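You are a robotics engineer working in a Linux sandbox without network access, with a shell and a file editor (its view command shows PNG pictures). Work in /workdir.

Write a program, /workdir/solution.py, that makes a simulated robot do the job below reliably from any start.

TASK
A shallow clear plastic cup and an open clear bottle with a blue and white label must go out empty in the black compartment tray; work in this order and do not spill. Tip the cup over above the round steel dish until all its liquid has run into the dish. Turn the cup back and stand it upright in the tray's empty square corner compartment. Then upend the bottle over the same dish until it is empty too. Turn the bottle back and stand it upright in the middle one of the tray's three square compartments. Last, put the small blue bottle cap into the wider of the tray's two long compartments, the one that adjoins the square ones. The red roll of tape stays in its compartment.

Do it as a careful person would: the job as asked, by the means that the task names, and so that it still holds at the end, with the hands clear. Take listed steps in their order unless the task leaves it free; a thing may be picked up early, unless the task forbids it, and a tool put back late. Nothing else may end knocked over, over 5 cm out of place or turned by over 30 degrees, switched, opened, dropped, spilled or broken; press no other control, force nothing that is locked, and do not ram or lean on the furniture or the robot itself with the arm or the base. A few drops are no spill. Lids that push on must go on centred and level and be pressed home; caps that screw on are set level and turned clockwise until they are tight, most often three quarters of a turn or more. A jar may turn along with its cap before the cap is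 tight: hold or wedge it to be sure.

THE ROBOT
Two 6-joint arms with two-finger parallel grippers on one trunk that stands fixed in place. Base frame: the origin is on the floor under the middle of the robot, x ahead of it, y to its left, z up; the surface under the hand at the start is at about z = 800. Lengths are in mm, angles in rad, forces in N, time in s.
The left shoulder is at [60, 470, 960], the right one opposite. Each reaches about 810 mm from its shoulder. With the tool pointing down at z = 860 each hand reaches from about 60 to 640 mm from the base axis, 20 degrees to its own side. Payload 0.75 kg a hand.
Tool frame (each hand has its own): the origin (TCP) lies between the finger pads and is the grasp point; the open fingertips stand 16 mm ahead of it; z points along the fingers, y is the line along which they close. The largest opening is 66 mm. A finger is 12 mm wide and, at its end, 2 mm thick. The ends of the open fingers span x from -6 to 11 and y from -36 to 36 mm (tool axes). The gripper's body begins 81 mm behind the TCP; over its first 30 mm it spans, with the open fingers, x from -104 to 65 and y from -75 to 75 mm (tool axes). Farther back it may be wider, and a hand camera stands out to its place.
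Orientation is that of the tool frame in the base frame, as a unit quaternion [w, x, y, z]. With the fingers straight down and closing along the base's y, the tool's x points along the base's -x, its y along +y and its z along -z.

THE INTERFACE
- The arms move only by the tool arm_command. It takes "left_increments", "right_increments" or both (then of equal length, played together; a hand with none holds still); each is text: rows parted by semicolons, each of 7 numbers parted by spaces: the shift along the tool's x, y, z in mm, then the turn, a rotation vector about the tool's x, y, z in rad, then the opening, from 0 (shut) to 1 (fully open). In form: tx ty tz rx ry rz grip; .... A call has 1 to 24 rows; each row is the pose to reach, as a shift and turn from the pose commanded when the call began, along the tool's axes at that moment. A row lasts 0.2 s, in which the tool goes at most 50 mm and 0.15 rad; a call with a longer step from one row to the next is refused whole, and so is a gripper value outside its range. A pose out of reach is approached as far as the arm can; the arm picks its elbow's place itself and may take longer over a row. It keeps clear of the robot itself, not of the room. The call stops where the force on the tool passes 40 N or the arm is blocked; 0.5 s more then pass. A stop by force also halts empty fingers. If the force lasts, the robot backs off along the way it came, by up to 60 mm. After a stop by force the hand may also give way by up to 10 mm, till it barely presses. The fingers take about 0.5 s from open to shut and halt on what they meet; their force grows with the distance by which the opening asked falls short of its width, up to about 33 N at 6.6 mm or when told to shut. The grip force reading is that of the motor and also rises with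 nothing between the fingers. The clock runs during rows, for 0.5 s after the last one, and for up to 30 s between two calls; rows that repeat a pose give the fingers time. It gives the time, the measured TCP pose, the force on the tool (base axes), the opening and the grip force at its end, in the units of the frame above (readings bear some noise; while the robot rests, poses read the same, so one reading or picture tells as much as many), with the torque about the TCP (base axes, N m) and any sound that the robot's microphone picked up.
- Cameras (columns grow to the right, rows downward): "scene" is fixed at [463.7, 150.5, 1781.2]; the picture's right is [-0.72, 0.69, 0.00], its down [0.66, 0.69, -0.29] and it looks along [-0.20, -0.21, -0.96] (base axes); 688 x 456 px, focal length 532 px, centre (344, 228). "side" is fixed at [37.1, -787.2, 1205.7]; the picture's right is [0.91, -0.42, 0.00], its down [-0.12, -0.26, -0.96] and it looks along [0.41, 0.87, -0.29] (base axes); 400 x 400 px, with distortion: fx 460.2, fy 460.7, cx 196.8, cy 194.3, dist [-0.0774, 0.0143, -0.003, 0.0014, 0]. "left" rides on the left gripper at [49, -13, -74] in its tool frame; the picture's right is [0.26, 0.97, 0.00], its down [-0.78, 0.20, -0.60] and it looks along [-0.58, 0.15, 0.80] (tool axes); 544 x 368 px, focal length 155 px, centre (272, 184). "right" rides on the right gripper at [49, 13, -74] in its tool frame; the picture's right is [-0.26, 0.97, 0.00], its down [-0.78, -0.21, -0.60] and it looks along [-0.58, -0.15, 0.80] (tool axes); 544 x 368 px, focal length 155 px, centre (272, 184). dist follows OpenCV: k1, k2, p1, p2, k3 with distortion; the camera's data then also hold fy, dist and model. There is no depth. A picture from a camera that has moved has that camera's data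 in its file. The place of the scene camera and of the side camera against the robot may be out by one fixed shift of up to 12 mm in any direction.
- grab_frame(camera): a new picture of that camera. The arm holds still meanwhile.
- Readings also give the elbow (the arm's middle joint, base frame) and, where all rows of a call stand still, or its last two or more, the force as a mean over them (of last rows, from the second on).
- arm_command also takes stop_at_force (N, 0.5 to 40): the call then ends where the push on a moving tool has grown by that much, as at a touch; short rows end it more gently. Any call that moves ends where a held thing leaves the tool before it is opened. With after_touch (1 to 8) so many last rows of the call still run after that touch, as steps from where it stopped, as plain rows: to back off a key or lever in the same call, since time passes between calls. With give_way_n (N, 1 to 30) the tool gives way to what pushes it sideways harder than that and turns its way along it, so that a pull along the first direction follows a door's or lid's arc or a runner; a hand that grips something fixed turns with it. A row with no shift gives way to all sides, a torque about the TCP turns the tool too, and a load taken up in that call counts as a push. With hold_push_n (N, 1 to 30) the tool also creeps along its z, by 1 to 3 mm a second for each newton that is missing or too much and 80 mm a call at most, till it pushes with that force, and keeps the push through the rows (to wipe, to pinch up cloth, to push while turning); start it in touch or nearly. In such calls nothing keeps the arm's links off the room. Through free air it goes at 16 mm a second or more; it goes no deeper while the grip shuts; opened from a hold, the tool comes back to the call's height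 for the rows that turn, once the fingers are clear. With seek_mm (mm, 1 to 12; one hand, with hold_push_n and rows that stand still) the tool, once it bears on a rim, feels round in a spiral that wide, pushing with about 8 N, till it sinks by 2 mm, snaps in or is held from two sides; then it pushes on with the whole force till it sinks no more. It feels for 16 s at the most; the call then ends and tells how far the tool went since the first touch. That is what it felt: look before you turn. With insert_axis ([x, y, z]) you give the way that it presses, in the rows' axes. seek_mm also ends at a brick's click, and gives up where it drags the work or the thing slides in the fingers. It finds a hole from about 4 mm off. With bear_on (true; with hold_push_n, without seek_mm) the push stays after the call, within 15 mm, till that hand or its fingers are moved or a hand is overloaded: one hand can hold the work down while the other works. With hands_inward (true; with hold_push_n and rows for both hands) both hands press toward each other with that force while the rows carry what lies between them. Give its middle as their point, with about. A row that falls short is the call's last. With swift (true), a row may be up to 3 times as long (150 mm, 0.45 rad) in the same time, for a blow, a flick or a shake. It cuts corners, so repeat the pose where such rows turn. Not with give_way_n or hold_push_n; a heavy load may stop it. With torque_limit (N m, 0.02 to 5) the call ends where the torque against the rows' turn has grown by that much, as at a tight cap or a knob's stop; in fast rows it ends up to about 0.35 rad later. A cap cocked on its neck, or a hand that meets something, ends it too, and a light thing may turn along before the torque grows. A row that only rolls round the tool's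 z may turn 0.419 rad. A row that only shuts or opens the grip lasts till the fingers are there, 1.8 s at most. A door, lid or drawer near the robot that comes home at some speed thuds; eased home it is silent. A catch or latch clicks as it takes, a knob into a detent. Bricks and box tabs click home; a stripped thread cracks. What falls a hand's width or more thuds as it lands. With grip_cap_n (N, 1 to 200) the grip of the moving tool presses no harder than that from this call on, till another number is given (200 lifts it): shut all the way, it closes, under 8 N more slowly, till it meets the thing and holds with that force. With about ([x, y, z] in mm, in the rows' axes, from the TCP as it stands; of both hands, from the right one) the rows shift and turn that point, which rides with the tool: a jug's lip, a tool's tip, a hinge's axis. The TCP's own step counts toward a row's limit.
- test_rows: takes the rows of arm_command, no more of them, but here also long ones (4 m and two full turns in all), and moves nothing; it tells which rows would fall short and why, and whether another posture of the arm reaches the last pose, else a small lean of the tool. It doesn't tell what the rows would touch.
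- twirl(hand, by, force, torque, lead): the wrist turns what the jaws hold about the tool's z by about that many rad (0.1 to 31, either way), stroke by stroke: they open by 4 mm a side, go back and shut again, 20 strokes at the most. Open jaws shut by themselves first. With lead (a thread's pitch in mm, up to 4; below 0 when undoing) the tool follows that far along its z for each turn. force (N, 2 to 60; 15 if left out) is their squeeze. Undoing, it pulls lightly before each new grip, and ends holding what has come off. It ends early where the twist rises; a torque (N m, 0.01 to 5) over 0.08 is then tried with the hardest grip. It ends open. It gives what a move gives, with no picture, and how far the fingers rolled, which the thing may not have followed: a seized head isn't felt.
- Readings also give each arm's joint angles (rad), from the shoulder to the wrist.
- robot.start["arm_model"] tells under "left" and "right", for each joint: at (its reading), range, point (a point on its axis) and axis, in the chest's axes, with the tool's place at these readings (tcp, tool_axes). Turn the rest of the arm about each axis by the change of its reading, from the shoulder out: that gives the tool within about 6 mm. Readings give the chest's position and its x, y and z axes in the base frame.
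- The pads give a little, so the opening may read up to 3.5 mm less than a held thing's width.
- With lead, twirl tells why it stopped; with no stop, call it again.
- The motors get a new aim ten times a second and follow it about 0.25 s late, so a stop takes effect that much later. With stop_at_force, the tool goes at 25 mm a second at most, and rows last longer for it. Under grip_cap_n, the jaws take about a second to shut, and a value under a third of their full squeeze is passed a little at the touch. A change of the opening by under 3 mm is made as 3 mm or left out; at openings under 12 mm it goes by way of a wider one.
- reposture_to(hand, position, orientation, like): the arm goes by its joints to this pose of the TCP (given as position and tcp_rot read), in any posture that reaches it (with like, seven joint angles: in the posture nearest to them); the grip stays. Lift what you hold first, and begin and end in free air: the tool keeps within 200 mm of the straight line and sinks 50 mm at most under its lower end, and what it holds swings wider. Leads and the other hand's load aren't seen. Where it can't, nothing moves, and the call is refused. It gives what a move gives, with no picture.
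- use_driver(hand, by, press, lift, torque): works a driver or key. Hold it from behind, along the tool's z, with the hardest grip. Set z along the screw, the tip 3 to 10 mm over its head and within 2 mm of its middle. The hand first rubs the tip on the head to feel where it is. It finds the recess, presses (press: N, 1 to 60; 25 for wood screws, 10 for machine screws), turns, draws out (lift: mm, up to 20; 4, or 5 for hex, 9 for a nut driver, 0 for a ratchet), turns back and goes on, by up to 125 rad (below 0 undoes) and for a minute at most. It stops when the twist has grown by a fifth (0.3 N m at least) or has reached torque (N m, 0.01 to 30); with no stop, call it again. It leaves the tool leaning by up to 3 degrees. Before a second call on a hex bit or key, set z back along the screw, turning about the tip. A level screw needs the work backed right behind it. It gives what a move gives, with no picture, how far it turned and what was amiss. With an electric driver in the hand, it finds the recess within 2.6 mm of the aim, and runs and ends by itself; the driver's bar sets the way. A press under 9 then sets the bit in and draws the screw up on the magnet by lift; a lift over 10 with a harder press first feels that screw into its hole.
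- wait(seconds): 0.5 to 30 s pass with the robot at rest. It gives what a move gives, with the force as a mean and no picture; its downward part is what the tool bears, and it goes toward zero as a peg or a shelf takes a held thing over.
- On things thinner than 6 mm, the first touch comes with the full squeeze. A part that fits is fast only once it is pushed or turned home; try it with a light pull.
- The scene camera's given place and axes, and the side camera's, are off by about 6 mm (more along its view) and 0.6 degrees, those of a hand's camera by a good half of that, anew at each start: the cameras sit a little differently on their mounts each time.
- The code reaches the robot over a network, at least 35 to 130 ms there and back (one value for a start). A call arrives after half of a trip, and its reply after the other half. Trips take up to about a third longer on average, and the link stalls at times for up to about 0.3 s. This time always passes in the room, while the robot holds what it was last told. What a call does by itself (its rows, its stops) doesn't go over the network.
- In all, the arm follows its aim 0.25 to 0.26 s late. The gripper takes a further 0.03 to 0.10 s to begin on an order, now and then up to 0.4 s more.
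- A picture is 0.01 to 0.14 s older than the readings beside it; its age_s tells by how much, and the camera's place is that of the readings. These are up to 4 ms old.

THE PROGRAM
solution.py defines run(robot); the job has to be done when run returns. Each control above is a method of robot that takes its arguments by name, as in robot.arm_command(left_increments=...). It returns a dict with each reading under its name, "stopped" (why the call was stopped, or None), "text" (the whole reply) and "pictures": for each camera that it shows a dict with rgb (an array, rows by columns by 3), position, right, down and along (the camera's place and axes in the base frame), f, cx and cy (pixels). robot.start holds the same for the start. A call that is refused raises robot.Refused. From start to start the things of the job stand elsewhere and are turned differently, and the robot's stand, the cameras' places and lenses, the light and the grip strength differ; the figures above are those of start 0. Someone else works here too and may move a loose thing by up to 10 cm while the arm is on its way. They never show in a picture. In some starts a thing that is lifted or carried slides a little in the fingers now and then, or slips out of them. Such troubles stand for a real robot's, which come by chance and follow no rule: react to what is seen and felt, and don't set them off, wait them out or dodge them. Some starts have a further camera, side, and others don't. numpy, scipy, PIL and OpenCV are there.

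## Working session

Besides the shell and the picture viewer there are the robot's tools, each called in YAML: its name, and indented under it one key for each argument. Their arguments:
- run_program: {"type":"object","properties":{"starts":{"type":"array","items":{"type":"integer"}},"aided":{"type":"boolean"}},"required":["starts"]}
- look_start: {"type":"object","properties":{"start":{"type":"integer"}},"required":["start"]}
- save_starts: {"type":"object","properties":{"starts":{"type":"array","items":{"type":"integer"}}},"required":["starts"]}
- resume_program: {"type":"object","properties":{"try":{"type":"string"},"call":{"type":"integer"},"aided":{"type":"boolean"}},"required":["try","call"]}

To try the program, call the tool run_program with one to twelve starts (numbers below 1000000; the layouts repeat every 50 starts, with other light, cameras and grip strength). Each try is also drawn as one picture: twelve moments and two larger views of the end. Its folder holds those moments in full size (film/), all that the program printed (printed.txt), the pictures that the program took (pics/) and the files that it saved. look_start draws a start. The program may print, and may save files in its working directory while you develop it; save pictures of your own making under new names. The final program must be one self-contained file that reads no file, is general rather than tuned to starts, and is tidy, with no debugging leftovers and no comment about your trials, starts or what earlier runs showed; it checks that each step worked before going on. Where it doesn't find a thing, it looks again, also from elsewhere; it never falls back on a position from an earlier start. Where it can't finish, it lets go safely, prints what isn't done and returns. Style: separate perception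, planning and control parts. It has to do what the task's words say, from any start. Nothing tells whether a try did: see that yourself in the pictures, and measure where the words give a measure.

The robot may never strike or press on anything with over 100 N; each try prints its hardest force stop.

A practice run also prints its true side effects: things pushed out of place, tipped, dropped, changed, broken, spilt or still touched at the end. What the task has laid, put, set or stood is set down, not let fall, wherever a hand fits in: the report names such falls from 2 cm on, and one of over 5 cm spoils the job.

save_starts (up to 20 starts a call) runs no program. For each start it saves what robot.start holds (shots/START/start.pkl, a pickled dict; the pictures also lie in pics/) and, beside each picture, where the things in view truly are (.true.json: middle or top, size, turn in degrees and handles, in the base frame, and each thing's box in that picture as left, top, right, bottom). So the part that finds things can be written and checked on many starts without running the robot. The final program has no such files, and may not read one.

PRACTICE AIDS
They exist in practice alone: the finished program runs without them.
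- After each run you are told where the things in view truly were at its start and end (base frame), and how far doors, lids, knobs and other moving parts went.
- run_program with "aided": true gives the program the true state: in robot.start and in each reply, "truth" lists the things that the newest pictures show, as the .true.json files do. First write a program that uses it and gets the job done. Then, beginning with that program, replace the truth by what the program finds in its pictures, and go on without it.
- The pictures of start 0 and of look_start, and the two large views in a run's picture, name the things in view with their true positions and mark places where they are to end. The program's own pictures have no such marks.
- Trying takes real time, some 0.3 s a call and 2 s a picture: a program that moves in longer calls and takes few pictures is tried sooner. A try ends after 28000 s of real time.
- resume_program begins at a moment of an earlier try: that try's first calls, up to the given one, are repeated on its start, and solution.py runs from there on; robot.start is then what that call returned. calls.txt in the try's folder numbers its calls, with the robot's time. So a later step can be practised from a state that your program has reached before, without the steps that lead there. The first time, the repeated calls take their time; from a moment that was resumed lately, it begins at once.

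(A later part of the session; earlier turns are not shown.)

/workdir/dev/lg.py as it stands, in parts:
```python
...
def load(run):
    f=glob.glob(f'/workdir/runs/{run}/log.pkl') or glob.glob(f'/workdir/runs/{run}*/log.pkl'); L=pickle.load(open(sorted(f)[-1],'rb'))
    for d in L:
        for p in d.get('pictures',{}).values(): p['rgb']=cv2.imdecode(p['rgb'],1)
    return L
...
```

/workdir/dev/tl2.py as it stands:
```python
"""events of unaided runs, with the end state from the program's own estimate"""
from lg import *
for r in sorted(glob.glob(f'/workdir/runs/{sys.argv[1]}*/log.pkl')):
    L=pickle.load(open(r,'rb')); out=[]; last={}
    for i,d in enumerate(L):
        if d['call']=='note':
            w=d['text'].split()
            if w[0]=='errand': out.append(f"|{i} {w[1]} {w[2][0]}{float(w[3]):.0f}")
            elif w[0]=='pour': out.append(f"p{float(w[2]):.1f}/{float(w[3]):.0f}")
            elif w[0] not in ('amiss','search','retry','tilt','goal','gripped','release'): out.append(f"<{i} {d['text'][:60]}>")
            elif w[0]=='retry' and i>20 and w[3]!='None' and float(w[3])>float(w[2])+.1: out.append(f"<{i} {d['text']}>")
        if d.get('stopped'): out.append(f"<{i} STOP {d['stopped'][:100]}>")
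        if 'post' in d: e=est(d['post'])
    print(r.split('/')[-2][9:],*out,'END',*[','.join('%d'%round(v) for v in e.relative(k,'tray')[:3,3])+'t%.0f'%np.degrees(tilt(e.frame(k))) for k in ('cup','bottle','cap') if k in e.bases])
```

run_program:
  starts: [200,208,222,228,203,211,215,219,234,237]
  aided: false

```text
start 200: the program ran to its end; ended at 330 s after 163 calls; force stops 0; side effects: none; picture: runs/048_start200/film.png
truly, at the start (base frame, mm): clear scrap cup middle [460.0, 190.0, 816.0], turned 163.0 degrees; steel dish middle [386.0, -34.0, 818.0], turned -81.0 degrees; tray top [347.0, -156.0, 804.0], turned -90.0 degrees; alcohol bottle middle [390.0, 66.0, 874.0], turned 11.0 degrees; tray top [347.0, -230.0, 804.0], turned -90.0 degrees; lid middle [490.0, 10.0, 808.0], turned -90.0 degrees; tray top [406.0, -230.0, 804.0], turned -90.0 degrees; parts tray middle [385.0, -230.0, 817.0], turned -90.0 degrees; insulating tape middle [347.0, -304.0, 813.0], turned -90.0 degrees; blue battery plug middle [585.0, -79.0, 804.0], turned 0.0 degrees; flight battery middle [585.0, 50.0, 814.0], turned -90.0 degrees; arming switch middle [579.0, 270.0, 840.0], slid to 0.0 (shut 0.0, open 10.0); red lead of the blue battery middle [596.0, -25.0, 804.0]; black lead of the blue battery middle [606.0, -25.0, 803.0]; right tricopter motor middle [660.0, -279.0, 822.0], turned to -0.0 degrees (shut 0.0, open 360.0)
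truly, at the end (base frame, mm): clear scrap cup middle [347.0, -153.0, 822.0], turned 155.0 degrees; steel dish middle [386.0, -34.0, 818.0], turned -81.0 degrees; tray top [347.0, -155.0, 804.0], turned -90.0 degrees; alcohol bottle middle [349.0, -226.0, 878.0], turned 3.0 degrees; tray top [347.0, -229.0, 804.0], turned -90.0 degrees; lid middle [404.0, -155.0, 812.0], turned 42.0 degrees; tray top [407.0, -229.0, 804.0], turned -90.0 degrees; stubby screwdriver middle [460.0, 570.0, 816.0], turned -110.0 degrees; marker pen middle [330.0, 610.0, 809.0], turned -80.0 degrees; insulating tape middle [348.0, -303.0, 813.0], turned -90.0 degrees; tail tricopter motor middle [627.0, -533.0, 866.0], turned to -0.0 degrees (shut 0.0, open 360.0); circuit board middle [565.0, 480.0, 804.0], turned -90.0 degrees; throttle stick middle [614.0, 353.0, 849.0], turned to -26.0 degrees (shut -26.0, open 26.0); parts tray middle [385.0, -229.0, 817.0], turned -90.0 degrees; clockwise spare propeller middle [390.0, -710.0, 803.0], turned -78.0 degrees; anticlockwise spare propeller middle [330.0, -710.0, 803.0], turned -96.0 degrees
truly, parts that move: arming switch slides from 0 (shut) to 10 (open) mm: 0 at the start, 0 to 0 on the way, 0 at the end; right tricopter motor turns from 0 (shut) to 360 (open) degrees: -0 at the start, -0 to -0 on the way, -0 at the end; tail tricopter motor turns from 0 (shut) to 360 (open) degrees: -0 at the start, -0 to -0 on the way, -0 at the end; throttle stick turns from -26 (shut) to 26 (open) degrees: -26 at the start, -26 to -26 on the way, -26 at the end; pitch stick turns from -26 (shut) to 26 (open) degrees: 0 at the start, 0 to 0 on the way, 0 at the end; radio power switch slides from 0 (shut) to 10 (open) mm: 0 at the start, 0 to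 0 on the way, 0 at the end; front left motor turns from 0 (shut) to 360 (open) degrees: -0 at the start, -0 to -0 on the way, -0 at the end
Done.

start 208: the program ran to its end; ended at 389 s after 200 calls; force stops 0; side effects: none; picture: runs/048_start208/film.png
truly, at the start (base frame, mm): clear scrap cup middle [330.0, 266.0, 816.0], turned -23.0 degrees; steel dish middle [339.0, 56.0, 818.0], turned 139.0 degrees; tray top [347.0, -106.0, 804.0], turned -90.0 degrees; alcohol bottle middle [463.0, 181.0, 874.0], turned -155.0 degrees; tray top [347.0, -180.0, 804.0], turned -90.0 degrees; lid middle [490.0, 60.0, 808.0], turned -90.0 degrees; tray top [406.0, -180.0, 804.0], turned -90.0 degrees; parts tray middle [385.0, -180.0, 817.0], turned -90.0 degrees; insulating tape middle [347.0, -254.0, 813.0], turned -90.0 degrees; flight battery middle [585.0, 100.0, 814.0], turned -90.0 degrees; pitch stick middle [623.0, 317.0, 851.0], turned to 0.0 degrees (shut -26.0, open 26.0); blue battery plug middle [585.0, -29.0, 804.0], turned 0.0 degrees; red lead of the blue battery middle [596.0, 25.0, 804.0]; black lead of the blue battery middle [606.0, 25.0, 803.0]; radio transmitter middle [619.0, 360.0, 818.0], turned -90.0 degrees; throttle stick middle [614.0, 403.0, 849.0], turned to -26.0 degrees (shut -26.0, open 26.0)
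truly, at the end (base frame, mm): clear scrap cup middle [348.0, -103.0, 825.0], turned 160.0 degrees; steel dish middle [339.0, 56.0, 818.0], turned 139.0 degrees; tray top [348.0, -105.0, 804.0], turned -90.0 degrees; alcohol bottle middle [347.0, -177.0, 878.0], turned -160.0 degrees; tray top [348.0, -179.0, 804.0], turned -90.0 degrees; lid middle [407.0, -249.0, 812.0], turned -14.0 degrees; tray top [407.0, -179.0, 804.0], turned -90.0 degrees; stubby screwdriver middle [460.0, 620.0, 816.0], turned -110.0 degrees; tail tricopter motor middle [627.0, -483.0, 866.0], turned to -0.0 degrees (shut 0.0, open 360.0); throttle stick middle [614.0, 403.0, 849.0], turned to -26.0 degrees (shut -26.0, open 26.0); anticlockwise spare propeller middle [330.0, -660.0, 803.0], turned -96.0 degrees; clockwise spare propeller middle [390.0, -660.0, 803.0], turned -78.0 degrees; marker pen middle [330.0, 660.0, 809.0], turned -80.0 degrees; circuit board middle [565.0, 530.0, 804.0], turned -90.0 degrees; flight battery middle [490.0, -660.0, 814.0], turned -90.0 degrees; insulating tape middle [348.0, -253.0, 813.0], turned -90.0 degrees
truly, parts that move: pitch stick turns from -26 (shut) to 26 (open) degrees: 0 at the start, 0 to 0 on the way, 0 at the end; throttle stick turns from -26 (shut) to 26 (open) degrees: -26 at the start, -26 to -26 on the way, -26 at the end; arming switch slides from 0 (shut) to 10 (open) mm: 0 at the start, 0 to 0 on the way, 0 at the end; right tricopter motor turns from 0 (shut) to 360 (open) degrees: -0 at the start, -0 to -0 on the way, -0 at the end; tail tricopter motor turns from 0 (shut) to 360 (open) degrees: -0 at the start, -0 to -0 on the way, -0 at the end; beeper switch slides from 0 (shut) to 10 (open) mm: 0 at the start, 0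 to 0 on the way, 0 at the end; radio power switch slides from 0 (shut) to 10 (open) mm: 0 at the start, 0 to 0 on the way, 0 at the end; front left motor turns from 0 (shut) to 360 (open) degrees: -0 at the start, -0 to -0 on the way, -0 at the end
Done.

start 222: the program ran to its end; ended at 390 s after 181 calls; force stops 0; side effects: none; picture: runs/048_start222/film.png
truly, at the start (base frame, mm): clear scrap cup middle [364.0, 222.0, 816.0], turned 44.0 degrees; steel dish middle [355.0, 0.0, 818.0], turned -90.0 degrees; tray top [297.0, -106.0, 804.0], turned -90.0 degrees; alcohol bottle middle [304.0, 93.0, 874.0], turned 90.0 degrees; tray top [297.0, -180.0, 804.0], turned -90.0 degrees; lid middle [440.0, 60.0, 808.0], turned -90.0 degrees; tray top [356.0, -180.0, 804.0], turned -90.0 degrees; parts tray middle [335.0, -180.0, 817.0], turned -90.0 degrees; insulating tape middle [297.0, -254.0, 813.0], turned -90.0 degrees; blue battery plug middle [535.0, -28.0, 804.0], turned 0.0 degrees; red lead of the blue battery middle [546.0, 25.0, 804.0]; flight battery middle [535.0, 100.0, 814.0], turned -90.0 degrees; black lead of the blue battery middle [556.0, 25.0, 803.0]; right tricopter motor middle [610.0, -229.0, 822.0], turned to -0.0 degrees (shut 0.0, open 360.0); arming switch middle [529.0, 320.0, 840.0], slid to 0.0 (shut 0.0, open 10.0)
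truly, at the end (base frame, mm): clear scrap cup middle [296.0, -103.0, 822.0], turned 129.0 degrees; steel dish middle [355.0, 0.0, 818.0], turned -90.0 degrees; tray top [298.0, -105.0, 804.0], turned -90.0 degrees; alcohol bottle middle [304.0, -173.0, 878.0], turned 68.0 degrees; tray top [297.0, -179.0, 804.0], turned -90.0 degrees; lid middle [359.0, -239.0, 812.0], turned 34.0 degrees; tray top [357.0, -179.0, 804.0], turned -90.0 degrees; tail tricopter motor middle [577.0, -483.0, 866.0], turned to -0.0 degrees (shut 0.0, open 360.0); throttle stick middle [564.0, 403.0, 849.0], turned to -26.0 degrees (shut -26.0, open 26.0); stubby screwdriver middle [410.0, 620.0, 816.0], turned -110.0 degrees; arming switch middle [529.0, 320.0, 840.0], slid to 0.0 (shut 0.0, open 10.0); circuit board middle [515.0, 530.0, 804.0], turned -90.0 degrees; flight battery middle [440.0, -660.0, 814.0], turned -90.0 degrees; pitch stick middle [573.0, 317.0, 851.0], turned to 0.0 degrees (shut -26.0, open 26.0); marker pen middle [280.0, 660.0, 809.0], turned -80.0 degrees; clockwise spare propeller middle [340.0, -660.0, 803.0], turned -78.0 degrees
truly, parts that move: right tricopter motor turns from 0 (shut) to 360 (open) degrees: -0 at the start, -0 to -0 on the way, -0 at the end; arming switch slides from 0 (shut) to 10 (open) mm: 0 at the start, 0 to 0 on the way, 0 at the end; tail tricopter motor turns from 0 (shut) to 360 (open) degrees: -0 at the start, -0 to -0 on the way, -0 at the end; throttle stick turns from -26 (shut) to 26 (open) degrees: -26 at the start, -26 to -26 on the way, -26 at the end; pitch stick turns from -26 (shut) to 26 (open) degrees: 0 at the start, 0 to 0 on the way, 0 at the end; radio power switch slides from 0 (shut) to 10 (open) mm: 0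 at the start, 0 to 0 on the way, 0 at the end; flight camera turns from 0 (shut) to 50 (open) degrees: 17 at the start, 17 to 17 on the way, 17 at the end; front left motor turns from 0 (shut) to 360 (open) degrees: -0 at the start, -0 to -0 on the way, -0 at the end
cup: the bottle has been moved
Done.

start 228: the program ran to its end; ended at 342 s after 163 calls; force stops 0; side effects: none; picture: runs/048_start228/film.png
truly, at the start (base frame, mm): clear scrap cup middle [305.0, 263.0, 816.0], turned 132.0 degrees; steel dish middle [345.0, -41.0, 818.0], turned 174.0 degrees; tray top [297.0, -156.0, 804.0], turned -90.0 degrees; alcohol bottle middle [311.0, 60.0, 874.0], turned -22.0 degrees; tray top [297.0, -230.0, 804.0], turned -90.0 degrees; lid middle [440.0, 10.0, 808.0], turned -90.0 degrees; tray top [356.0, -230.0, 804.0], turned -90.0 degrees; parts tray middle [335.0, -230.0, 817.0], turned -90.0 degrees; insulating tape middle [297.0, -304.0, 813.0], turned -90.0 degrees; flight battery middle [535.0, 50.0, 814.0], turned -90.0 degrees; arming switch middle [529.0, 270.0, 840.0], slid to 0.0 (shut 0.0, open 10.0); pitch stick middle [573.0, 267.0, 851.0], turned to 0.0 degrees (shut -26.0, open 26.0); red lead of the blue battery middle [546.0, -25.0, 804.0]; black lead of the blue battery middle [556.0, -25.0, 803.0]; blue battery plug middle [535.0, -78.0, 804.0], turned 0.0 degrees; beeper switch middle [529.0, 360.0, 840.0], slid to 0.0 (shut 0.0, open 10.0)
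truly, at the end (base frame, mm): clear scrap cup middle [296.0, -153.0, 822.0], turned -129.0 degrees; steel dish middle [345.0, -41.0, 818.0], turned 174.0 degrees; tray top [298.0, -155.0, 804.0], turned -90.0 degrees; alcohol bottle middle [298.0, -226.0, 878.0], turned 66.0 degrees; tray top [298.0, -229.0, 804.0], turned -90.0 degrees; lid middle [355.0, -155.0, 812.0], turned 38.0 degrees; tray top [357.0, -229.0, 804.0], turned -90.0 degrees; stubby screwdriver middle [410.0, 570.0, 816.0], turned -110.0 degrees; tail tricopter motor middle [577.0, -533.0, 866.0], turned to -0.0 degrees (shut 0.0, open 360.0); beeper switch middle [529.0, 360.0, 840.0], slid to 0.0 (shut 0.0, open 10.0); circuit board middle [515.0, 480.0, 804.0], turned -90.0 degrees; throttle stick middle [564.0, 353.0, 849.0], turned to -26.0 degrees (shut -26.0, open 26.0); marker pen middle [280.0, 610.0, 809.0], turned -80.0 degrees; insulating tape middle [297.0, -303.0, 813.0], turned -90.0 degrees; arming switch middle [529.0, 270.0, 840.0], slid to 0.0 (shut 0.0, open 10.0); radio power switch middle [577.0, 315.0, 840.0], slid to 0.0 (shut 0.0, open 10.0)
truly, parts that move: arming switch slides from 0 (shut) to 10 (open) mm: 0 at the start, 0 to 0 on the way, 0 at the end; pitch stick turns from -26 (shut) to 26 (open) degrees: 0 at the start, 0 to 0 on the way, 0 at the end; beeper switch slides from 0 (shut) to 10 (open) mm: 0 at the start, 0 to 0 on the way, 0 at the end; tail tricopter motor turns from 0 (shut) to 360 (open) degrees: -0 at the start, -0 to -0 on the way, -0 at the end; throttle stick turns from -26 (shut) to 26 (open) degrees: -26 at the start, -26 to -26 on the way, -26 at the end; radio power switch slides from 0 (shut) to 10 (open) mm: 0 at the start, 0 to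 0 on the way, 0 at the end; front left motor turns from 0 (shut) to 360 (open) degrees: -0 at the start, -0 to -0 on the way, -0 at the end; right tricopter motor turns from 0 (shut) to 360 (open) degrees: -0 at the start, -0 to -0 on the way, -0 at the end
Done.

start 203: the program ran to its end; ended at 389 s after 196 calls; force stops 0; side effects: none; picture: runs/048_start203/film.png
truly, at the start (base frame, mm): clear scrap cup middle [356.0, 360.0, 816.0], turned 4.0 degrees; steel dish middle [329.0, 136.0, 818.0], turned 159.0 degrees; tray top [347.0, -56.0, 804.0], turned -90.0 degrees; alcohol bottle middle [516.0, 207.0, 874.0], turned 139.0 degrees; tray top [347.0, -130.0, 804.0], turned -90.0 degrees; lid middle [490.0, 110.0, 808.0], turned -90.0 degrees; tray top [406.0, -130.0, 804.0], turned -90.0 degrees; parts tray middle [385.0, -130.0, 817.0], turned -90.0 degrees; insulating tape middle [347.0, -204.0, 813.0], turned -90.0 degrees; arming switch middle [579.0, 370.0, 840.0], slid to 0.0 (shut 0.0, open 10.0); flight battery middle [585.0, 150.0, 814.0], turned -90.0 degrees; pitch stick middle [623.0, 367.0, 851.0], turned to 0.0 degrees (shut -26.0, open 26.0); red lead of the blue battery middle [596.0, 75.0, 804.0]; black lead of the blue battery middle [606.0, 75.0, 803.0]; blue battery plug middle [585.0, 22.0, 804.0], turned 0.0 degrees; radio transmitter middle [619.0, 410.0, 818.0], turned -90.0 degrees
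truly, at the end (base frame, mm): clear scrap cup middle [347.0, -53.0, 822.0], turned -154.0 degrees; steel dish middle [329.0, 136.0, 818.0], turned 159.0 degrees; tray top [348.0, -55.0, 804.0], turned -90.0 degrees; alcohol bottle middle [349.0, -131.0, 878.0], turned 105.0 degrees; tray top [348.0, -129.0, 804.0], turned -90.0 degrees; lid middle [406.0, -189.0, 812.0], turned 5.0 degrees; tray top [407.0, -129.0, 804.0], turned -90.0 degrees; clockwise spare propeller middle [390.0, -610.0, 803.0], turned -78.0 degrees; anticlockwise spare propeller middle [330.0, -610.0, 803.0], turned -96.0 degrees; flight battery middle [490.0, -610.0, 814.0], turned -90.0 degrees; arming switch middle [579.0, 370.0, 840.0], slid to 0.0 (shut 0.0, open 10.0); throttle stick middle [614.0, 453.0, 849.0], turned to -26.0 degrees (shut -26.0, open 26.0); tail tricopter motor middle [627.0, -433.0, 866.0], turned to -0.0 degrees (shut 0.0, open 360.0); stubby screwdriver middle [460.0, 670.0, 816.0], turned -110.0 degrees; pitch stick middle [623.0, 367.0, 851.0], turned to 0.0 degrees (shut -26.0, open 26.0); circuit board middle [565.0, 580.0, 804.0], turned -90.0 degrees
truly, parts that move: arming switch slides from 0 (shut) to 10 (open) mm: 0 at the start, 0 to 0 on the way, 0 at the end; pitch stick turns from -26 (shut) to 26 (open) degrees: 0 at the start, 0 to 0 on the way, 0 at the end; tail tricopter motor turns from 0 (shut) to 360 (open) degrees: -0 at the start, -0 to -0 on the way, -0 at the end; throttle stick turns from -26 (shut) to 26 (open) degrees: -26 at the start, -26 to -26 on the way, -26 at the end; right tricopter motor turns from 0 (shut) to 360 (open) degrees: -0 at the start, -0 to -0 on the way, -0 at the end; radio power switch slides from 0 (shut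) to 10 (open) mm: 0 at the start, 0 to 0 on the way, 0 at the end; front left motor turns from 0 (shut) to 360 (open) degrees: -0 at the start, -0 to -0 on the way, -0 at the end
Done.

start 211: the program ran to its end; ended at 344 s after 170 calls; force stops 0; side effects: none; picture: runs/048_start211/film.png
truly, at the start (base frame, mm): clear scrap cup middle [436.0, 299.0, 816.0], turned -112.0 degrees; steel dish middle [344.0, 47.0, 818.0], turned 174.0 degrees; tray top [347.0, -106.0, 804.0], turned -90.0 degrees; alcohol bottle middle [488.0, 198.0, 874.0], turned 74.0 degrees; tray top [347.0, -180.0, 804.0], turned -90.0 degrees; lid middle [490.0, 60.0, 808.0], turned -90.0 degrees; tray top [406.0, -180.0, 804.0], turned -90.0 degrees; parts tray middle [385.0, -180.0, 817.0], turned -90.0 degrees; insulating tape middle [347.0, -254.0, 813.0], turned -90.0 degrees; blue battery plug middle [585.0, -29.0, 804.0], turned 0.0 degrees; flight battery middle [585.0, 100.0, 814.0], turned -90.0 degrees; red lead of the blue battery middle [596.0, 25.0, 804.0]; black lead of the blue battery middle [606.0, 25.0, 803.0]; arming switch middle [579.0, 320.0, 840.0], slid to 0.0 (shut 0.0, open 10.0)
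truly, at the end (base frame, mm): clear scrap cup middle [346.0, -103.0, 822.0], turned -180.0 degrees; steel dish middle [344.0, 47.0, 818.0], turned 174.0 degrees; tray top [347.0, -105.0, 804.0], turned -90.0 degrees; alcohol bottle middle [346.0, -178.0, 878.0], turned 64.0 degrees; tray top [347.0, -179.0, 804.0], turned -90.0 degrees; lid middle [406.0, -228.0, 812.0], turned 38.0 degrees; tray top [407.0, -179.0, 804.0], turned -90.0 degrees; stubby screwdriver middle [460.0, 620.0, 816.0], turned -110.0 degrees; tail tricopter motor middle [627.0, -483.0, 866.0], turned to -0.0 degrees (shut 0.0, open 360.0); marker pen middle [330.0, 660.0, 809.0], turned -80.0 degrees; throttle stick middle [614.0, 403.0, 849.0], turned to -26.0 degrees (shut -26.0, open 26.0); clockwise spare propeller middle [390.0, -660.0, 803.0], turned -78.0 degrees; circuit board middle [565.0, 530.0, 804.0], turned -90.0 degrees; anticlockwise spare propeller middle [330.0, -660.0, 803.0], turned -96.0 degrees; arming switch middle [579.0, 320.0, 840.0], slid to 0.0 (shut 0.0, open 10.0); flight battery middle [490.0, -660.0, 814.0], turned -90.0 degrees
truly, parts that move: arming switch slides from 0 (shut) to 10 (open) mm: 0 at the start, 0 to 0 on the way, 0 at the end; tail tricopter motor turns from 0 (shut) to 360 (open) degrees: -0 at the start, -0 to -0 on the way, -0 at the end; throttle stick turns from -26 (shut) to 26 (open) degrees: -26 at the start, -26 to -26 on the way, -26 at the end; pitch stick turns from -26 (shut) to 26 (open) degrees: 0 at the start, 0 to 0 on the way, 0 at the end; radio power switch slides from 0 (shut) to 10 (open) mm: 0 at the start, 0 to 0 on the way, 0 at the end; beeper switch slides from 0 (shut) to 10 (open) mm: 0 at the start, 0 to 0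 on the way, 0 at the end; right tricopter motor turns from 0 (shut) to 360 (open) degrees: -0 at the start, -0 to -0 on the way, -0 at the end; front left motor turns from 0 (shut) to 360 (open) degrees: -0 at the start, -0 to -0 on the way, -0 at the end
Done.

start 215: the program ran to its end; ended at 341 s after 158 calls; force stops 0; side effects: none; picture: runs/048_start215/film.png
truly, at the start (base frame, mm): clear scrap cup middle [290.0, 275.0, 816.0], turned 86.0 degrees; steel dish middle [285.0, 25.0, 818.0], turned 71.0 degrees; tray top [297.0, -106.0, 804.0], turned -90.0 degrees; alcohol bottle middle [408.0, 155.0, 874.0], turned -175.0 degrees; tray top [297.0, -180.0, 804.0], turned -90.0 degrees; lid middle [440.0, 60.0, 808.0], turned -90.0 degrees; tray top [356.0, -180.0, 804.0], turned -90.0 degrees; parts tray middle [335.0, -180.0, 817.0], turned -90.0 degrees; insulating tape middle [297.0, -254.0, 813.0], turned -90.0 degrees; flight battery middle [535.0, 100.0, 814.0], turned -90.0 degrees; blue battery plug middle [535.0, -29.0, 804.0], turned 0.0 degrees; red lead of the blue battery middle [546.0, 25.0, 804.0]; black lead of the blue battery middle [556.0, 25.0, 803.0]; arming switch middle [529.0, 320.0, 840.0], slid to 0.0 (shut 0.0, open 10.0)
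truly, at the end (base frame, mm): clear scrap cup middle [297.0, -101.0, 822.0], turned 179.0 degrees; steel dish middle [285.0, 25.0, 818.0], turned 71.0 degrees; tray top [298.0, -103.0, 804.0], turned -90.0 degrees; alcohol bottle middle [299.0, -177.0, 878.0], turned 153.0 degrees; tray top [298.0, -177.0, 804.0], turned -90.0 degrees; lid middle [355.0, -237.0, 812.0], turned 32.0 degrees; tray top [357.0, -178.0, 804.0], turned -90.0 degrees; tail tricopter motor middle [577.0, -483.0, 866.0], turned to -0.0 degrees (shut 0.0, open 360.0); beeper switch middle [529.0, 410.0, 840.0], slid to 0.0 (shut 0.0, open 10.0); stubby screwdriver middle [410.0, 620.0, 816.0], turned -110.0 degrees; circuit board middle [515.0, 530.0, 804.0], turned -90.0 degrees; arming switch middle [529.0, 320.0, 840.0], slid to 0.0 (shut 0.0, open 10.0); flight battery middle [440.0, -660.0, 814.0], turned -90.0 degrees; clockwise spare propeller middle [340.0, -660.0, 803.0], turned -78.0 degrees; marker pen middle [280.0, 660.0, 809.0], turned -80.0 degrees; radio transmitter middle [569.0, 360.0, 818.0], turned -90.0 degrees
truly, parts that move: arming switch slides from 0 (shut) to 10 (open) mm: 0 at the start, 0 to 0 on the way, 0 at the end; tail tricopter motor turns from 0 (shut) to 360 (open) degrees: -0 at the start, -0 to -0 on the way, -0 at the end; beeper switch slides from 0 (shut) to 10 (open) mm: 0 at the start, 0 to 0 on the way, 0 at the end; pitch stick turns from -26 (shut) to 26 (open) degrees: 0 at the start, 0 to 0 on the way, 0 at the end; right tricopter motor turns from 0 (shut) to 360 (open) degrees: -0 at the start, -0 to -0 on the way, -0 at the end; radio power switch slides from 0 (shut) to 10 (open) mm: 0 at the start, 0 to 0 on the way, 0 at the end;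 flight camera turns from 0 (shut) to 50 (open) degrees: 17 at the start, 17 to 17 on the way, 17 at the end; front left motor turns from 0 (shut) to 360 (open) degrees: -0 at the start, -0 to -0 on the way, -0 at the end
Done.

start 219: the program ran to its end; ended at 341 s after 160 calls; force stops 0; side effects: none; picture: runs/048_start219/film.png
truly, at the start (base frame, mm): clear scrap cup middle [283.0, 216.0, 816.0], turned 59.0 degrees; steel dish middle [300.0, 61.0, 818.0], turned 3.0 degrees; tray top [297.0, -106.0, 804.0], turned -90.0 degrees; alcohol bottle middle [428.0, 167.0, 874.0], turned -35.0 degrees; tray top [297.0, -180.0, 804.0], turned -90.0 degrees; lid middle [440.0, 60.0, 808.0], turned -90.0 degrees; tray top [356.0, -180.0, 804.0], turned -90.0 degrees; parts tray middle [335.0, -180.0, 817.0], turned -90.0 degrees; insulating tape middle [297.0, -254.0, 813.0], turned -90.0 degrees; flight battery middle [535.0, 100.0, 814.0], turned -90.0 degrees; blue battery plug middle [535.0, -29.0, 804.0], turned 0.0 degrees; red lead of the blue battery middle [546.0, 25.0, 804.0]; arming switch middle [529.0, 320.0, 840.0], slid to 0.0 (shut 0.0, open 10.0); black lead of the blue battery middle [556.0, 25.0, 803.0]; pitch stick middle [573.0, 317.0, 851.0], turned to 0.0 degrees (shut -26.0, open 26.0); right tricopter motor middle [610.0, -229.0, 822.0], turned to -0.0 degrees (shut 0.0, open 360.0)
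truly, at the end (base frame, mm): clear scrap cup middle [297.0, -103.0, 822.0], turned -129.0 degrees; steel dish middle [300.0, 61.0, 818.0], turned 3.0 degrees; tray top [298.0, -105.0, 804.0], turned -90.0 degrees; alcohol bottle middle [298.0, -180.0, 878.0], turned -63.0 degrees; tray top [298.0, -179.0, 804.0], turned -90.0 degrees; lid middle [354.0, -238.0, 812.0], turned 36.0 degrees; tray top [357.0, -179.0, 804.0], turned -90.0 degrees; tail tricopter motor middle [577.0, -483.0, 866.0], turned to -0.0 degrees (shut 0.0, open 360.0); beeper switch middle [529.0, 410.0, 840.0], slid to 0.0 (shut 0.0, open 10.0); stubby screwdriver middle [410.0, 620.0, 816.0], turned -110.0 degrees; circuit board middle [515.0, 530.0, 804.0], turned -90.0 degrees; arming switch middle [529.0, 320.0, 840.0], slid to 0.0 (shut 0.0, open 10.0); flight battery middle [440.0, -660.0, 814.0], turned -90.0 degrees; pitch stick middle [573.0, 317.0, 851.0], turned to 0.0 degrees (shut -26.0, open 26.0); clockwise spare propeller middle [340.0, -660.0, 803.0], turned -78.0 degrees; marker pen middle [280.0, 660.0, 809.0], turned -80.0 degrees
truly, parts that move: arming switch slides from 0 (shut) to 10 (open) mm: 0 at the start, 0 to 0 on the way, 0 at the end; pitch stick turns from -26 (shut) to 26 (open) degrees: 0 at the start, 0 to 0 on the way, 0 at the end; right tricopter motor turns from 0 (shut) to 360 (open) degrees: -0 at the start, -0 to -0 on the way, -0 at the end; tail tricopter motor turns from 0 (shut) to 360 (open) degrees: -0 at the start, -0 to -0 on the way, -0 at the end; beeper switch slides from 0 (shut) to 10 (open) mm: 0 at the start, 0 to 0 on the way, 0 at the end; throttle stick turns from -26 (shut) to 26 (open) degrees: -26 at the start, -26 to -26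 on the way, -26 at the end; radio power switch slides from 0 (shut) to 10 (open) mm: 0 at the start, 0 to 0 on the way, 0 at the end; flight camera turns from 0 (shut) to 50 (open) degrees: 17 at the start, 17 to 17 on the way, 17 at the end
Done.

start 234: the program ran to its end; ended at 344 s after 163 calls; force stops 0; side effects: none; picture: runs/048_start234/film.png
truly, at the start (base frame, mm): clear scrap cup middle [274.0, 112.0, 816.0], turned -175.0 degrees; steel dish middle [356.0, 4.0, 818.0], turned 11.0 degrees; tray top [297.0, -106.0, 804.0], turned -90.0 degrees; alcohol bottle middle [455.0, 144.0, 874.0], turned 55.0 degrees; tray top [297.0, -180.0, 804.0], turned -90.0 degrees; lid middle [440.0, 60.0, 808.0], turned -90.0 degrees; tray top [356.0, -180.0, 804.0], turned -90.0 degrees; parts tray middle [335.0, -180.0, 817.0], turned -90.0 degrees; insulating tape middle [297.0, -254.0, 813.0], turned -90.0 degrees; blue battery plug middle [535.0, -29.0, 804.0], turned 0.0 degrees; flight battery middle [535.0, 100.0, 814.0], turned -90.0 degrees; red lead of the blue battery middle [546.0, 25.0, 804.0]; black lead of the blue battery middle [556.0, 25.0, 803.0]; arming switch middle [529.0, 320.0, 840.0], slid to 0.0 (shut 0.0, open 10.0); right tricopter motor middle [610.0, -229.0, 822.0], turned to -0.0 degrees (shut 0.0, open 360.0)
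truly, at the end (base frame, mm): clear scrap cup middle [299.0, -101.0, 825.0], turned 95.0 degrees; steel dish middle [356.0, 4.0, 818.0], turned 11.0 degrees; tray top [299.0, -103.0, 804.0], turned -90.0 degrees; alcohol bottle middle [302.0, -176.0, 878.0], turned 63.0 degrees; tray top [298.0, -177.0, 804.0], turned -90.0 degrees; lid middle [354.0, -238.0, 812.0], turned 35.0 degrees; tray top [358.0, -177.0, 804.0], turned -90.0 degrees; tail tricopter motor middle [577.0, -483.0, 866.0], turned to -0.0 degrees (shut 0.0, open 360.0); beeper switch middle [529.0, 410.0, 840.0], slid to 0.0 (shut 0.0, open 10.0); throttle stick middle [564.0, 403.0, 849.0], turned to -26.0 degrees (shut -26.0, open 26.0); stubby screwdriver middle [410.0, 620.0, 816.0], turned -110.0 degrees; circuit board middle [515.0, 530.0, 804.0], turned -90.0 degrees; arming switch middle [529.0, 320.0, 840.0], slid to 0.0 (shut 0.0, open 10.0); flight battery middle [440.0, -660.0, 814.0], turned -90.0 degrees; pitch stick middle [573.0, 317.0, 851.0], turned to 0.0 degrees (shut -26.0, open 26.0); clockwise spare propeller middle [340.0, -660.0, 803.0], turned -78.0 degrees
truly, parts that move: arming switch slides from 0 (shut) to 10 (open) mm: 0 at the start, 0 to 0 on the way, 0 at the end; right tricopter motor turns from 0 (shut) to 360 (open) degrees: -0 at the start, -0 to -0 on the way, -0 at the end; tail tricopter motor turns from 0 (shut) to 360 (open) degrees: -0 at the start, -0 to -0 on the way, -0 at the end; beeper switch slides from 0 (shut) to 10 (open) mm: 0 at the start, 0 to 0 on the way, 0 at the end; throttle stick turns from -26 (shut) to 26 (open) degrees: -26 at the start, -26 to -26 on the way, -26 at the end; pitch stick turns from -26 (shut) to 26 (open) degrees: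 0 at the start, 0 to 0 on the way, 0 at the end; radio power switch slides from 0 (shut) to 10 (open) mm: 0 at the start, 0 to 0 on the way, 0 at the end; flight camera turns from 0 (shut) to 50 (open) degrees: 17 at the start, 17 to 17 on the way, 17 at the end
Done.

start 237: the program ran to its end; ended at 369 s after 167 calls; force stops 0; side effects: none; picture: runs/048_start237/film.png
truly, at the start (base frame, mm): clear scrap cup middle [435.0, 241.0, 816.0], turned 97.0 degrees; steel dish middle [355.0, 0.0, 818.0], turned -90.0 degrees; tray top [297.0, -106.0, 804.0], turned -90.0 degrees; alcohol bottle middle [348.0, 111.0, 874.0], turned -18.0 degrees; tray top [297.0, -180.0, 804.0], turned -90.0 degrees; lid middle [440.0, 60.0, 808.0], turned -90.0 degrees; tray top [356.0, -180.0, 804.0], turned -90.0 degrees; parts tray middle [335.0, -180.0, 817.0], turned -90.0 degrees; insulating tape middle [297.0, -254.0, 813.0], turned -90.0 degrees; flight battery middle [535.0, 100.0, 814.0], turned -90.0 degrees; arming switch middle [529.0, 320.0, 840.0], slid to 0.0 (shut 0.0, open 10.0); pitch stick middle [573.0, 317.0, 851.0], turned to 0.0 degrees (shut -26.0, open 26.0); red lead of the blue battery middle [546.0, 25.0, 804.0]; blue battery plug middle [535.0, -29.0, 804.0], turned 0.0 degrees; black lead of the blue battery middle [556.0, 25.0, 803.0]; radio transmitter middle [569.0, 360.0, 818.0], turned -90.0 degrees
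truly, at the end (base frame, mm): clear scrap cup middle [298.0, -102.0, 825.0], turned 168.0 degrees; steel dish middle [355.0, 0.0, 818.0], turned -90.0 degrees; tray top [298.0, -104.0, 804.0], turned -90.0 degrees; alcohol bottle middle [300.0, -175.0, 878.0], turned -25.0 degrees; tray top [298.0, -178.0, 804.0], turned -90.0 degrees; lid middle [355.0, -239.0, 812.0], turned 37.0 degrees; tray top [357.0, -179.0, 804.0], turned -90.0 degrees; tail tricopter motor middle [577.0, -483.0, 866.0], turned to -0.0 degrees (shut 0.0, open 360.0); throttle stick middle [564.0, 403.0, 849.0], turned to -26.0 degrees (shut -26.0, open 26.0); stubby screwdriver middle [410.0, 620.0, 816.0], turned -110.0 degrees; arming switch middle [529.0, 320.0, 840.0], slid to 0.0 (shut 0.0, open 10.0); circuit board middle [515.0, 530.0, 804.0], turned -90.0 degrees; pitch stick middle [573.0, 317.0, 851.0], turned to 0.0 degrees (shut -26.0, open 26.0); flight battery middle [440.0, -660.0, 814.0], turned -90.0 degrees; radio transmitter middle [569.0, 360.0, 818.0], turned -90.0 degrees; clockwise spare propeller middle [340.0, -660.0, 803.0], turned -78.0 degrees
truly, parts that move: arming switch slides from 0 (shut) to 10 (open) mm: 0 at the start, 0 to 0 on the way, 0 at the end; pitch stick turns from -26 (shut) to 26 (open) degrees: 0 at the start, 0 to 0 on the way, 0 at the end; tail tricopter motor turns from 0 (shut) to 360 (open) degrees: -0 at the start, -0 to -0 on the way, -0 at the end; throttle stick turns from -26 (shut) to 26 (open) degrees: -26 at the start, -26 to -26 on the way, -26 at the end; flight camera turns from 0 (shut) to 50 (open) degrees: 17 at the start, 17 to 17 on the way, 17 at the end; front left motor turns from 0 (shut) to 360 (open) degrees: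 -0 at the start, -0 to -0 on the way, -0 at the end; right tricopter motor turns from 0 (shut) to 360 (open) degrees: -0 at the start, -0 to -0 on the way, -0 at the end
Done.
```

```bash
cd /workdir/dev; export OMP_NUM_THREADS=1 OPENBLAS_NUM_THREADS=1; python tl2.py 048
```

```text
200 |14 cup l39 p4.7/115 |70 cup r90 |92 bottle r23 p3.1/139 |147 cap r67 END -40,75,7t2 -37,1,2t0 18,73,4t0
203 |14 cup l53 p1.3/115 |70 cup r90 |92 bottle l23 p3.0/138 |146 cap l82 |183 cap r74 END -41,74,6t3 -35,-4,3t1 19,-61,4t0
208 |14 cup l60 p0.9/115 |64 cup r90 |86 bottle l23 p3.0/139 |144 cap l74 |185 cap r67 END -38,75,8t0 -38,4,3t1 21,-70,4t0
211 |14 cup l60 p0.9/115 |67 cup r90 |87 bottle l23 p3.0/138 |151 cap r60 END -40,74,5t2 -39,0,3t1 20,-49,4t0
215 |14 cup l53 p0.9/116 |71 cup r90 |93 bottle l23 p3.1/139 |148 cap r60 END -41,75,6t3 -37,0,3t0 19,-60,4t0
219 |14 cup l60 p1.1/115 |68 cup r90 |88 bottle l23 p3.1/138 |144 cap r60 END -40,75,5t2 -40,-2,2t0 18,-60,4t0
222 |14 cup l60 <22 TROUBLE the bottle has been moved> |34 cup l60 p4.6/115 |93 cup r90 |115 bottle r23 p3.1/139 |173 cap r67 END -40,72,8t7 -31,5,2t1 23,-61,4t0
228 |14 cup l60 p3.7/103 |72 cup r90 |92 bottle r23 p3.0/138 |152 cap r67 END -40,74,6t2 -37,2,4t0 19,73,4t0
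234 |14 cup r60 p1.0/115 |65 cup r90 |87 bottle l23 p3.1/139 |144 cap r67 END -38,75,9t1 -32,1,0t2 17,-61,4t0
237 |14 cup l53 p2.3/115 <57 retry tray 0.52 0.64> |75 cup r90 |95 bottle r23 p3.1/138 |155 cap r67 END -40,74,10t3 -36,4,3t1 19,-60,4t0
```

View /workdir/runs/048_start222/film.png

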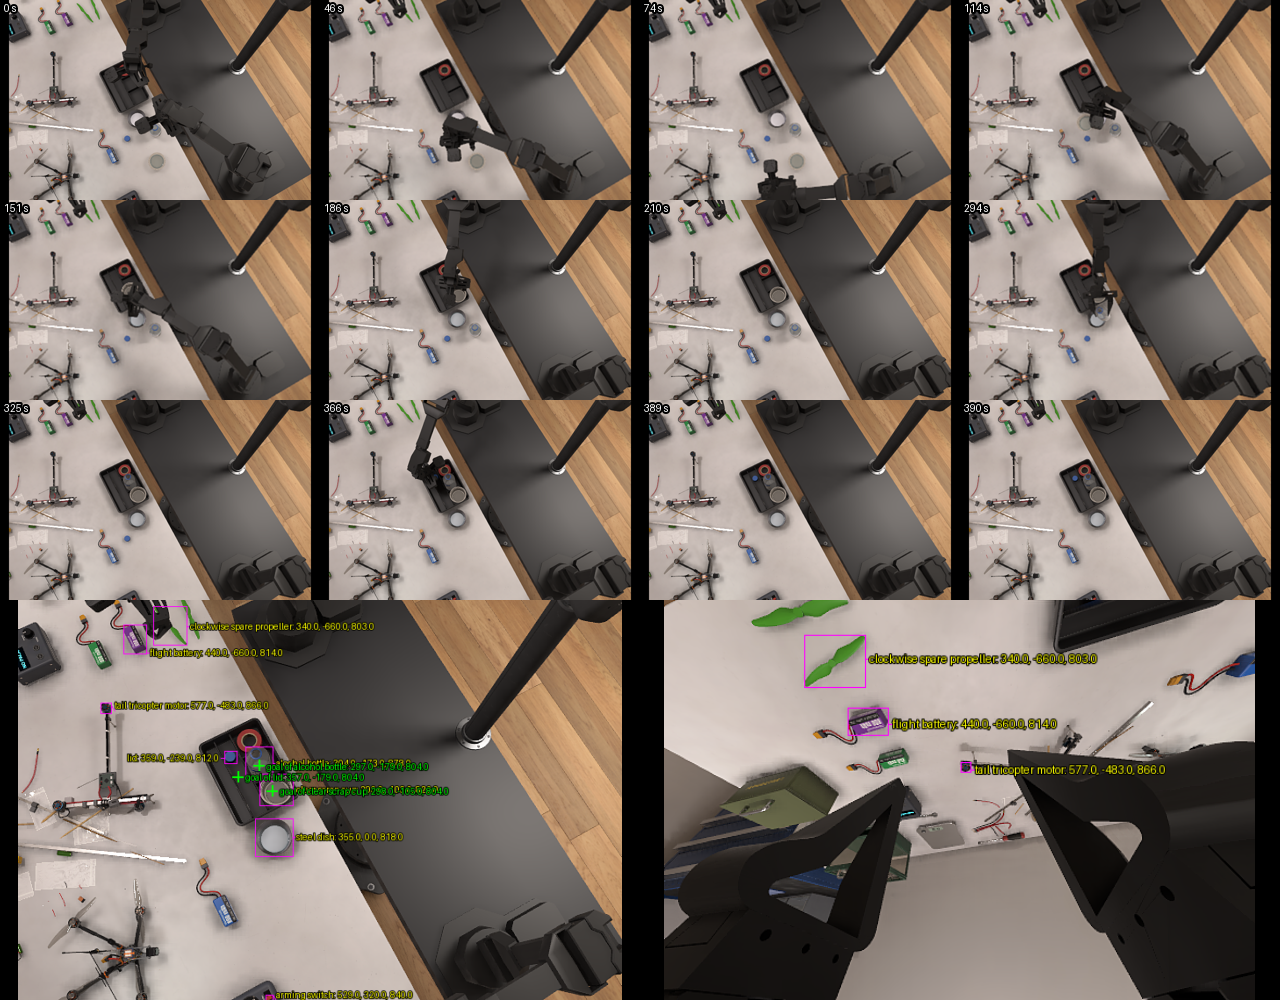

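```bash
cd /workdir/dev; export OMP_NUM_THREADS=1 OPENBLAS_NUM_THREADS=1; python lg.py 048_start222 12 36 | cut -c1-200; python - <<'E'
import json,glob
f=sorted(glob.glob('/workdir/shots/*/pics/*scene*.true.json')+glob.glob('/workdir/shots/*/*scene*.true.json'))[0]
d=json.load(open(f))
for t in (d if isinstance(d,list) else d.get('things',d)):
    if 'tray' in str(t)[:80]: print(t)
E
cat sh.py
```

```text
12 ## search dish scene 0.8 [354.    6.8]
13 ## retry dish 0 0.86
14 ## errand cup left 59.83
15 left  cup 0.81/32 cap 1.00/31 
17   t37 l [-0.1 -1.   0.6] [-3  1  1  3  1  4] F22 g65.9
18 scene  tray 0.98/62 cup 0.83/48 dish 0.71/31 
19 ## retry bottle 0.24 0.33
20 ## amiss bottle 0.24/21
21 left  cup 0.93/71 bottle 0.50/6 0.94
22 ## TROUBLE the bottle has been moved
24 scene  tray 0.98/62 cup 0.98/48 dish 0.69/29 
25 ## retry bottle 0.23 0.23
26 ## search bottle scene 0.39 [ 356.4 -242.8]
27 ## retry bottle 0.23 0.23
28 ## amiss bottle 0.23/13
29   t46 l [-0.8 -0.1  2.7] [-2  6 -2  1 -1 -1] F9 g65.9
30 left  cup 0.80/70 0.81
31   t52 l [ 2.8  0.1 -2.1] [  1 -12   5  -1   1   3] F16 g65.9
33 scene  tray 0.95/62 cup 1.00/48 bottle 0.87/69 cap 1.00/24 dish 0.82/56 
34 ## errand cup left 59.83
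35 left  cup 0.87/31 cap 1.00/31 0.83
{'name': 'tray', 'top': [347.0, -156.0, 804.0], 'size': [64.0, 66.0], 'yaw': -90.0}
{'name': 'tray', 'top': [347.0, -230.0, 804.0], 'size': [64.0, 66.0], 'yaw': -90.0}
{'name': 'tray', 'top': [406.0, -230.0, 804.0], 'size': [212.0, 32.0], 'yaw': -90.0}
{'name': 'parts tray', 'centre': [385.0, -230.0, 817.0], 'size': [240.0, 170.0, 35.0], 'yaw': -90.0, 'tilt': 0, 'foot_top_z': [800.0, 835.0], 'box': [158, 139, 302, 278]}
from lg import *
def ov(d,z=1.,gamma=.7):
    c,p=list(d['pictures'].items())[0]; e=est(d['post']); m=Matcher(e,Picture(c,p),[n for n in EDGES if n in e.bases])
    im=cv2.resize(np.uint8(255*(p['rgb']/255.)**gamma),None,fx=z,fy=z,interpolation=cv2.INTER_CUBIC); views=m.views(e.mean)
    for name,edge in m.tracks:
        u,n,s=m.picture.trace(edge,views[name]); st=m.picture.any_strength(edge.cue,u,n,s)
        for q,a in zip(u,st): cv2.circle(im,tuple(((q+.5)*z-.5).round().astype(int).tolist()),2 if z>1.9 else 1,(0,255,0) if a>.35 else (255,0,255),-1)
    return im
if __name__=='__main__':
    ims=[]; z=float(sys.argv[1])
    for a in sys.argv[2:]:
        r,ix=a.split(':'); L=pickle.load(open(f'/tmp/rp_{r[1:]}.pkl','rb')) if r[0]=='r' else load(r)
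        for i in map(int,ix.split(',')):
            im=ov(L[i],z); cv2.putText(im,f'{r[-2:]} {i}',(3,16),0,.6,(255,0,0),2); ims.append(im)
    mont(ims,min(len(ims),int(1700/ims[0].shape[1])))
```

```bash
cd /workdir/dev; export OMP_NUM_THREADS=1 OPENBLAS_NUM_THREADS=1; cat pr.py; python pr.py 048; cat lg.py
```

```text
"""geometry of the pours as planned"""
from lg import *
from multiprocessing import Pool
def rows(run,name='cup'):
    L=pickle.load(open(f'/workdir/runs/{run}/log.pkl','rb'))
    for i,d in enumerate(L):
        if d['call']=='note' and d['text'].startswith('pour '+name): break
    else: return
    e=est([x for x in L[:i] if 'post' in x][-1]['post']); hand=e.parents['grip']; thing=e.relative(name,hand); dish=e.frame('dish')[:3,3]
    # commanded rows: chain from the end pose of the previous call
    prev=[x for x in L[:i] if x['call']=='arm_command'][-1]; out=[]
    C=forward(hand,prev['goal']) if 'goal' in prev else None
    for d in L[i+1:]:
        if d['call']=='grab_frame': break
        if d['call']!='arm_command': continue
        R=np.array([[float(v) for v in r.split()] for r in d['kw'][hand+'_increments'].split(';')])
        P=C@nudge(R[:,:6]); out+=list(P); C=P[-1]
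    return np.array(out),thing,dish,hand
def geo(T,thing,dish,name='cup'):
    (r,h)=POURS[name].mouth; H=T@thing; up=H[:,:3,2]; t=tilt(H); ah=unit(up*[1,1,0])
    lip=H[:,:3,3]+h*up+r*(up[:,2:]*ah-np.sin(t)[:,None]*Z)-dish
    heel=H[:,:3,3]+30.5*(up[:,2:]*ah-np.sin(t)[:,None]*Z)-dish
    f=unit((T[:,:3,3]-H[:,:3,3])-np.sum((T[:,:3,3]-H[:,:3,3])*up,1)[:,None]*up); low=up[:,2:]*ah-np.sin(t)[:,None]*Z
    return np.degrees(t),lip,heel,ah,np.degrees(np.arccos(np.sum(f*low,1)))
if __name__=='__main__':
    for run in [r.split('/')[-2] for a in sys.argv[1:] for r in sorted(glob.glob(f'/workdir/runs/{a}*/log.pkl'))]:
        x=rows(run)
        if not x: continue
        T,thing,dish,hand=x; t,lip,heel,ah,fa=geo(T,thing,dish); s=''
        k0=t.argmin()
        for a in (30,45,60,75,90):
            k=k0+np.argmax(t[k0:]>a); s+=' |%3.0f,%3.0f,%3.0f f%3.0f r%2.0f h%4.0f'%(lip[k]@ah[k],np.cross(ah[k],lip[k])[2],lip[k,2],fa[k],5*(t[k+1]-t[k]),np.degrees(np.arctan2(ah[k,1],ah[k,0])))
        print('%-8s'%(run[1:3]+'_'+run[9:]),hand[0],s)
48_200   l  | 14,  4, 95 f164 r 9 h  15 | 15,  5, 90 f157 r15 h  24 | 17,  6, 89 f150 r18 h  35 | 19,  6, 94 f143 r19 h  44 | 19, 11, 98 f134 r16 h  53
48_203   l  | -1, -5, 81 f179 r 7 h  67 |  0, -2, 68 f171 r17 h  77 | -0, -1, 59 f165 r19 h  84 | -1,  1, 51 f158 r18 h  90 |  1,  3, 41 f148 r16 h  95
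48_208   l  |  9,  0, 82 f166 r 8 h  73 |  8, -0, 72 f173 r17 h  81 |  7, -1, 62 f179 r13 h  86 |  8,  3, 47 f172 r16 h  89 | 10,  6, 36 f163 r16 h  92
48_211   l  | 11,  0, 71 f166 r12 h  72 | 10,  1, 70 f170 r16 h  81 | 10,  3, 57 f177 r14 h  88 |  9,  9, 50 f176 r14 h  91 | 11, 15, 32 f166 r17 h  94
48_215   l  | 12, -5, 55 f136 r 9 h 164 | 12, -4, 46 f144 r17 h 159 | 11, -3, 34 f154 r21 h 154 | 11, -3, 30 f160 r21 h 151 | 11, -2, 39 f168 r21 h 148
48_219   l  |  8, -0, 79 f169 r 7 h  69 |  8,  0, 68 f178 r17 h  79 |  8, -0, 59 f176 r20 h  85 | 12,  3, 39 f166 r20 h  88 | 12,  4, 40 f157 r16 h  92
48_222   l  | 10, -2, 87 f128 r 8 h-104 | 11, -0, 62 f139 r15 h-112 | 13,  1, 51 f147 r19 h-117 | 13,  1, 47 f156 r19 h-123 | 13,  1, 54 f164 r16 h-128
48_228   l  |  8, -1, 72 f177 r 8 h-169 |  7, -0, 83 f173 r15 h 178 |  9, -0, 94 f163 r16 h 170 | 11, -6, 61 f150 r11 h 167 | 11, -9, 52 f137 r11 h 162
48_234   r  | 13,  3, 62 f168 r 8 h -69 | 12,  3, 50 f175 r12 h -82 | 10, -2, 40 f179 r 8 h -86 | 12,  0, 34 f173 r10 h -93 | 16, -4, 19 f163 r14 h -98
48_237   l  | 18,  4, 69 f180 r 9 h -81 | 19,  3, 61 f176 r15 h -96 | 16,  4, 50 f171 r18 h-112 | 15,  5, 44 f165 r18 h-123 | 13,  5, 43 f157 r14 h-134
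from off import *
def load(run):
    f=glob.glob(f'/workdir/runs/{run}/log.pkl') or glob.glob(f'/workdir/runs/{run}*/log.pkl'); L=pickle.load(open(sorted(f)[-1],'rb'))
    for d in L:
        for p in d.get('pictures',{}).values(): p['rgb']=cv2.imdecode(p['rgb'],1)
    return L
def est(d):
    e=Estimate.__new__(Estimate); e.__dict__=copy.deepcopy(d); return e
def tru(d): return {k:t for k,n in NAMES.items() for t in d.get('truth',[]) if t['name']==n}
def listing(L,a=0,b=9999,moves=True):
    for i,d in enumerate(L):
        if not a<=i<=b: continue
        if d['call']=='note': print(i,'##',d['text'])
        elif d['call']=='grab_frame':
            c=list(d['pictures'])[0]
            if 'post' in d:
                e=est(d['post']); T=tru(d); m=d['match']; s=''
                for k in THINGS:
                    if k in m['shares']:
                        s+=f" {k} {m['shares'][k]:.2f}/{m['counts'][k]}"
                        if k in T: s+=str((apply(e.frame(k),np.array([[0,0,T[k]['size'][2]/2]]))[0]-T[k]['centre']).round().astype(int)).replace('  ',' ')
                print(i,c,s, '%.2f'%m['shares'][c] if c in m['shares'] else '')
        elif 'miss' in d and moves: print(i,'  t%.0f'%d['t'],d['hand'][0],d['off'].round(1),(d['miss']*1e3).round().astype(int),'F%.0f'%np.linalg.norm(d[d['hand']+'_wrist_force']),'g%.1f'%d[d['hand']+'_finger_gap'])
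        if d.get('stopped'): print(i,'STOP',d['stopped'])
def overlay(d,z=1.4,gamma=1.):
    c,p=list(d['pictures'].items())[0]; rgb=np.uint8(255*(p['rgb']/255.)**gamma)
    if c=='side' or 'post' not in d: return cv2.resize(rgb,None,fx=z,fy=z,interpolation=cv2.INTER_CUBIC)
    e=est(d['post']); return draw(Matcher(e,Picture(c,p),list(d['match']['shares'])),rgb,z)
def show(L,idx,n=3,z=0.95,raw=False,gamma=1.,crop=None):
    ims=[]
    for i in idx:
        d=L[i]; im=overlay({'pictures':d['pictures']} if raw else d,z,gamma)
        if crop: im=np.ascontiguousarray(im[int(crop[1]*z):int(crop[3]*z),int(crop[0]*z):int(crop[2]*z)])
        cv2.putText(im,str(i),(3,16),0,.6,(255,0,0),2); ims.append(im)
    mont(ims,n)
def pics(L,cam): return [i for i,d in enumerate(L) if d['call']=='grab_frame' and cam in d['pictures']]
if __name__=='__main__':
    L=load(sys.argv[1]); listing(L,*map(int,sys.argv[2:]))
```

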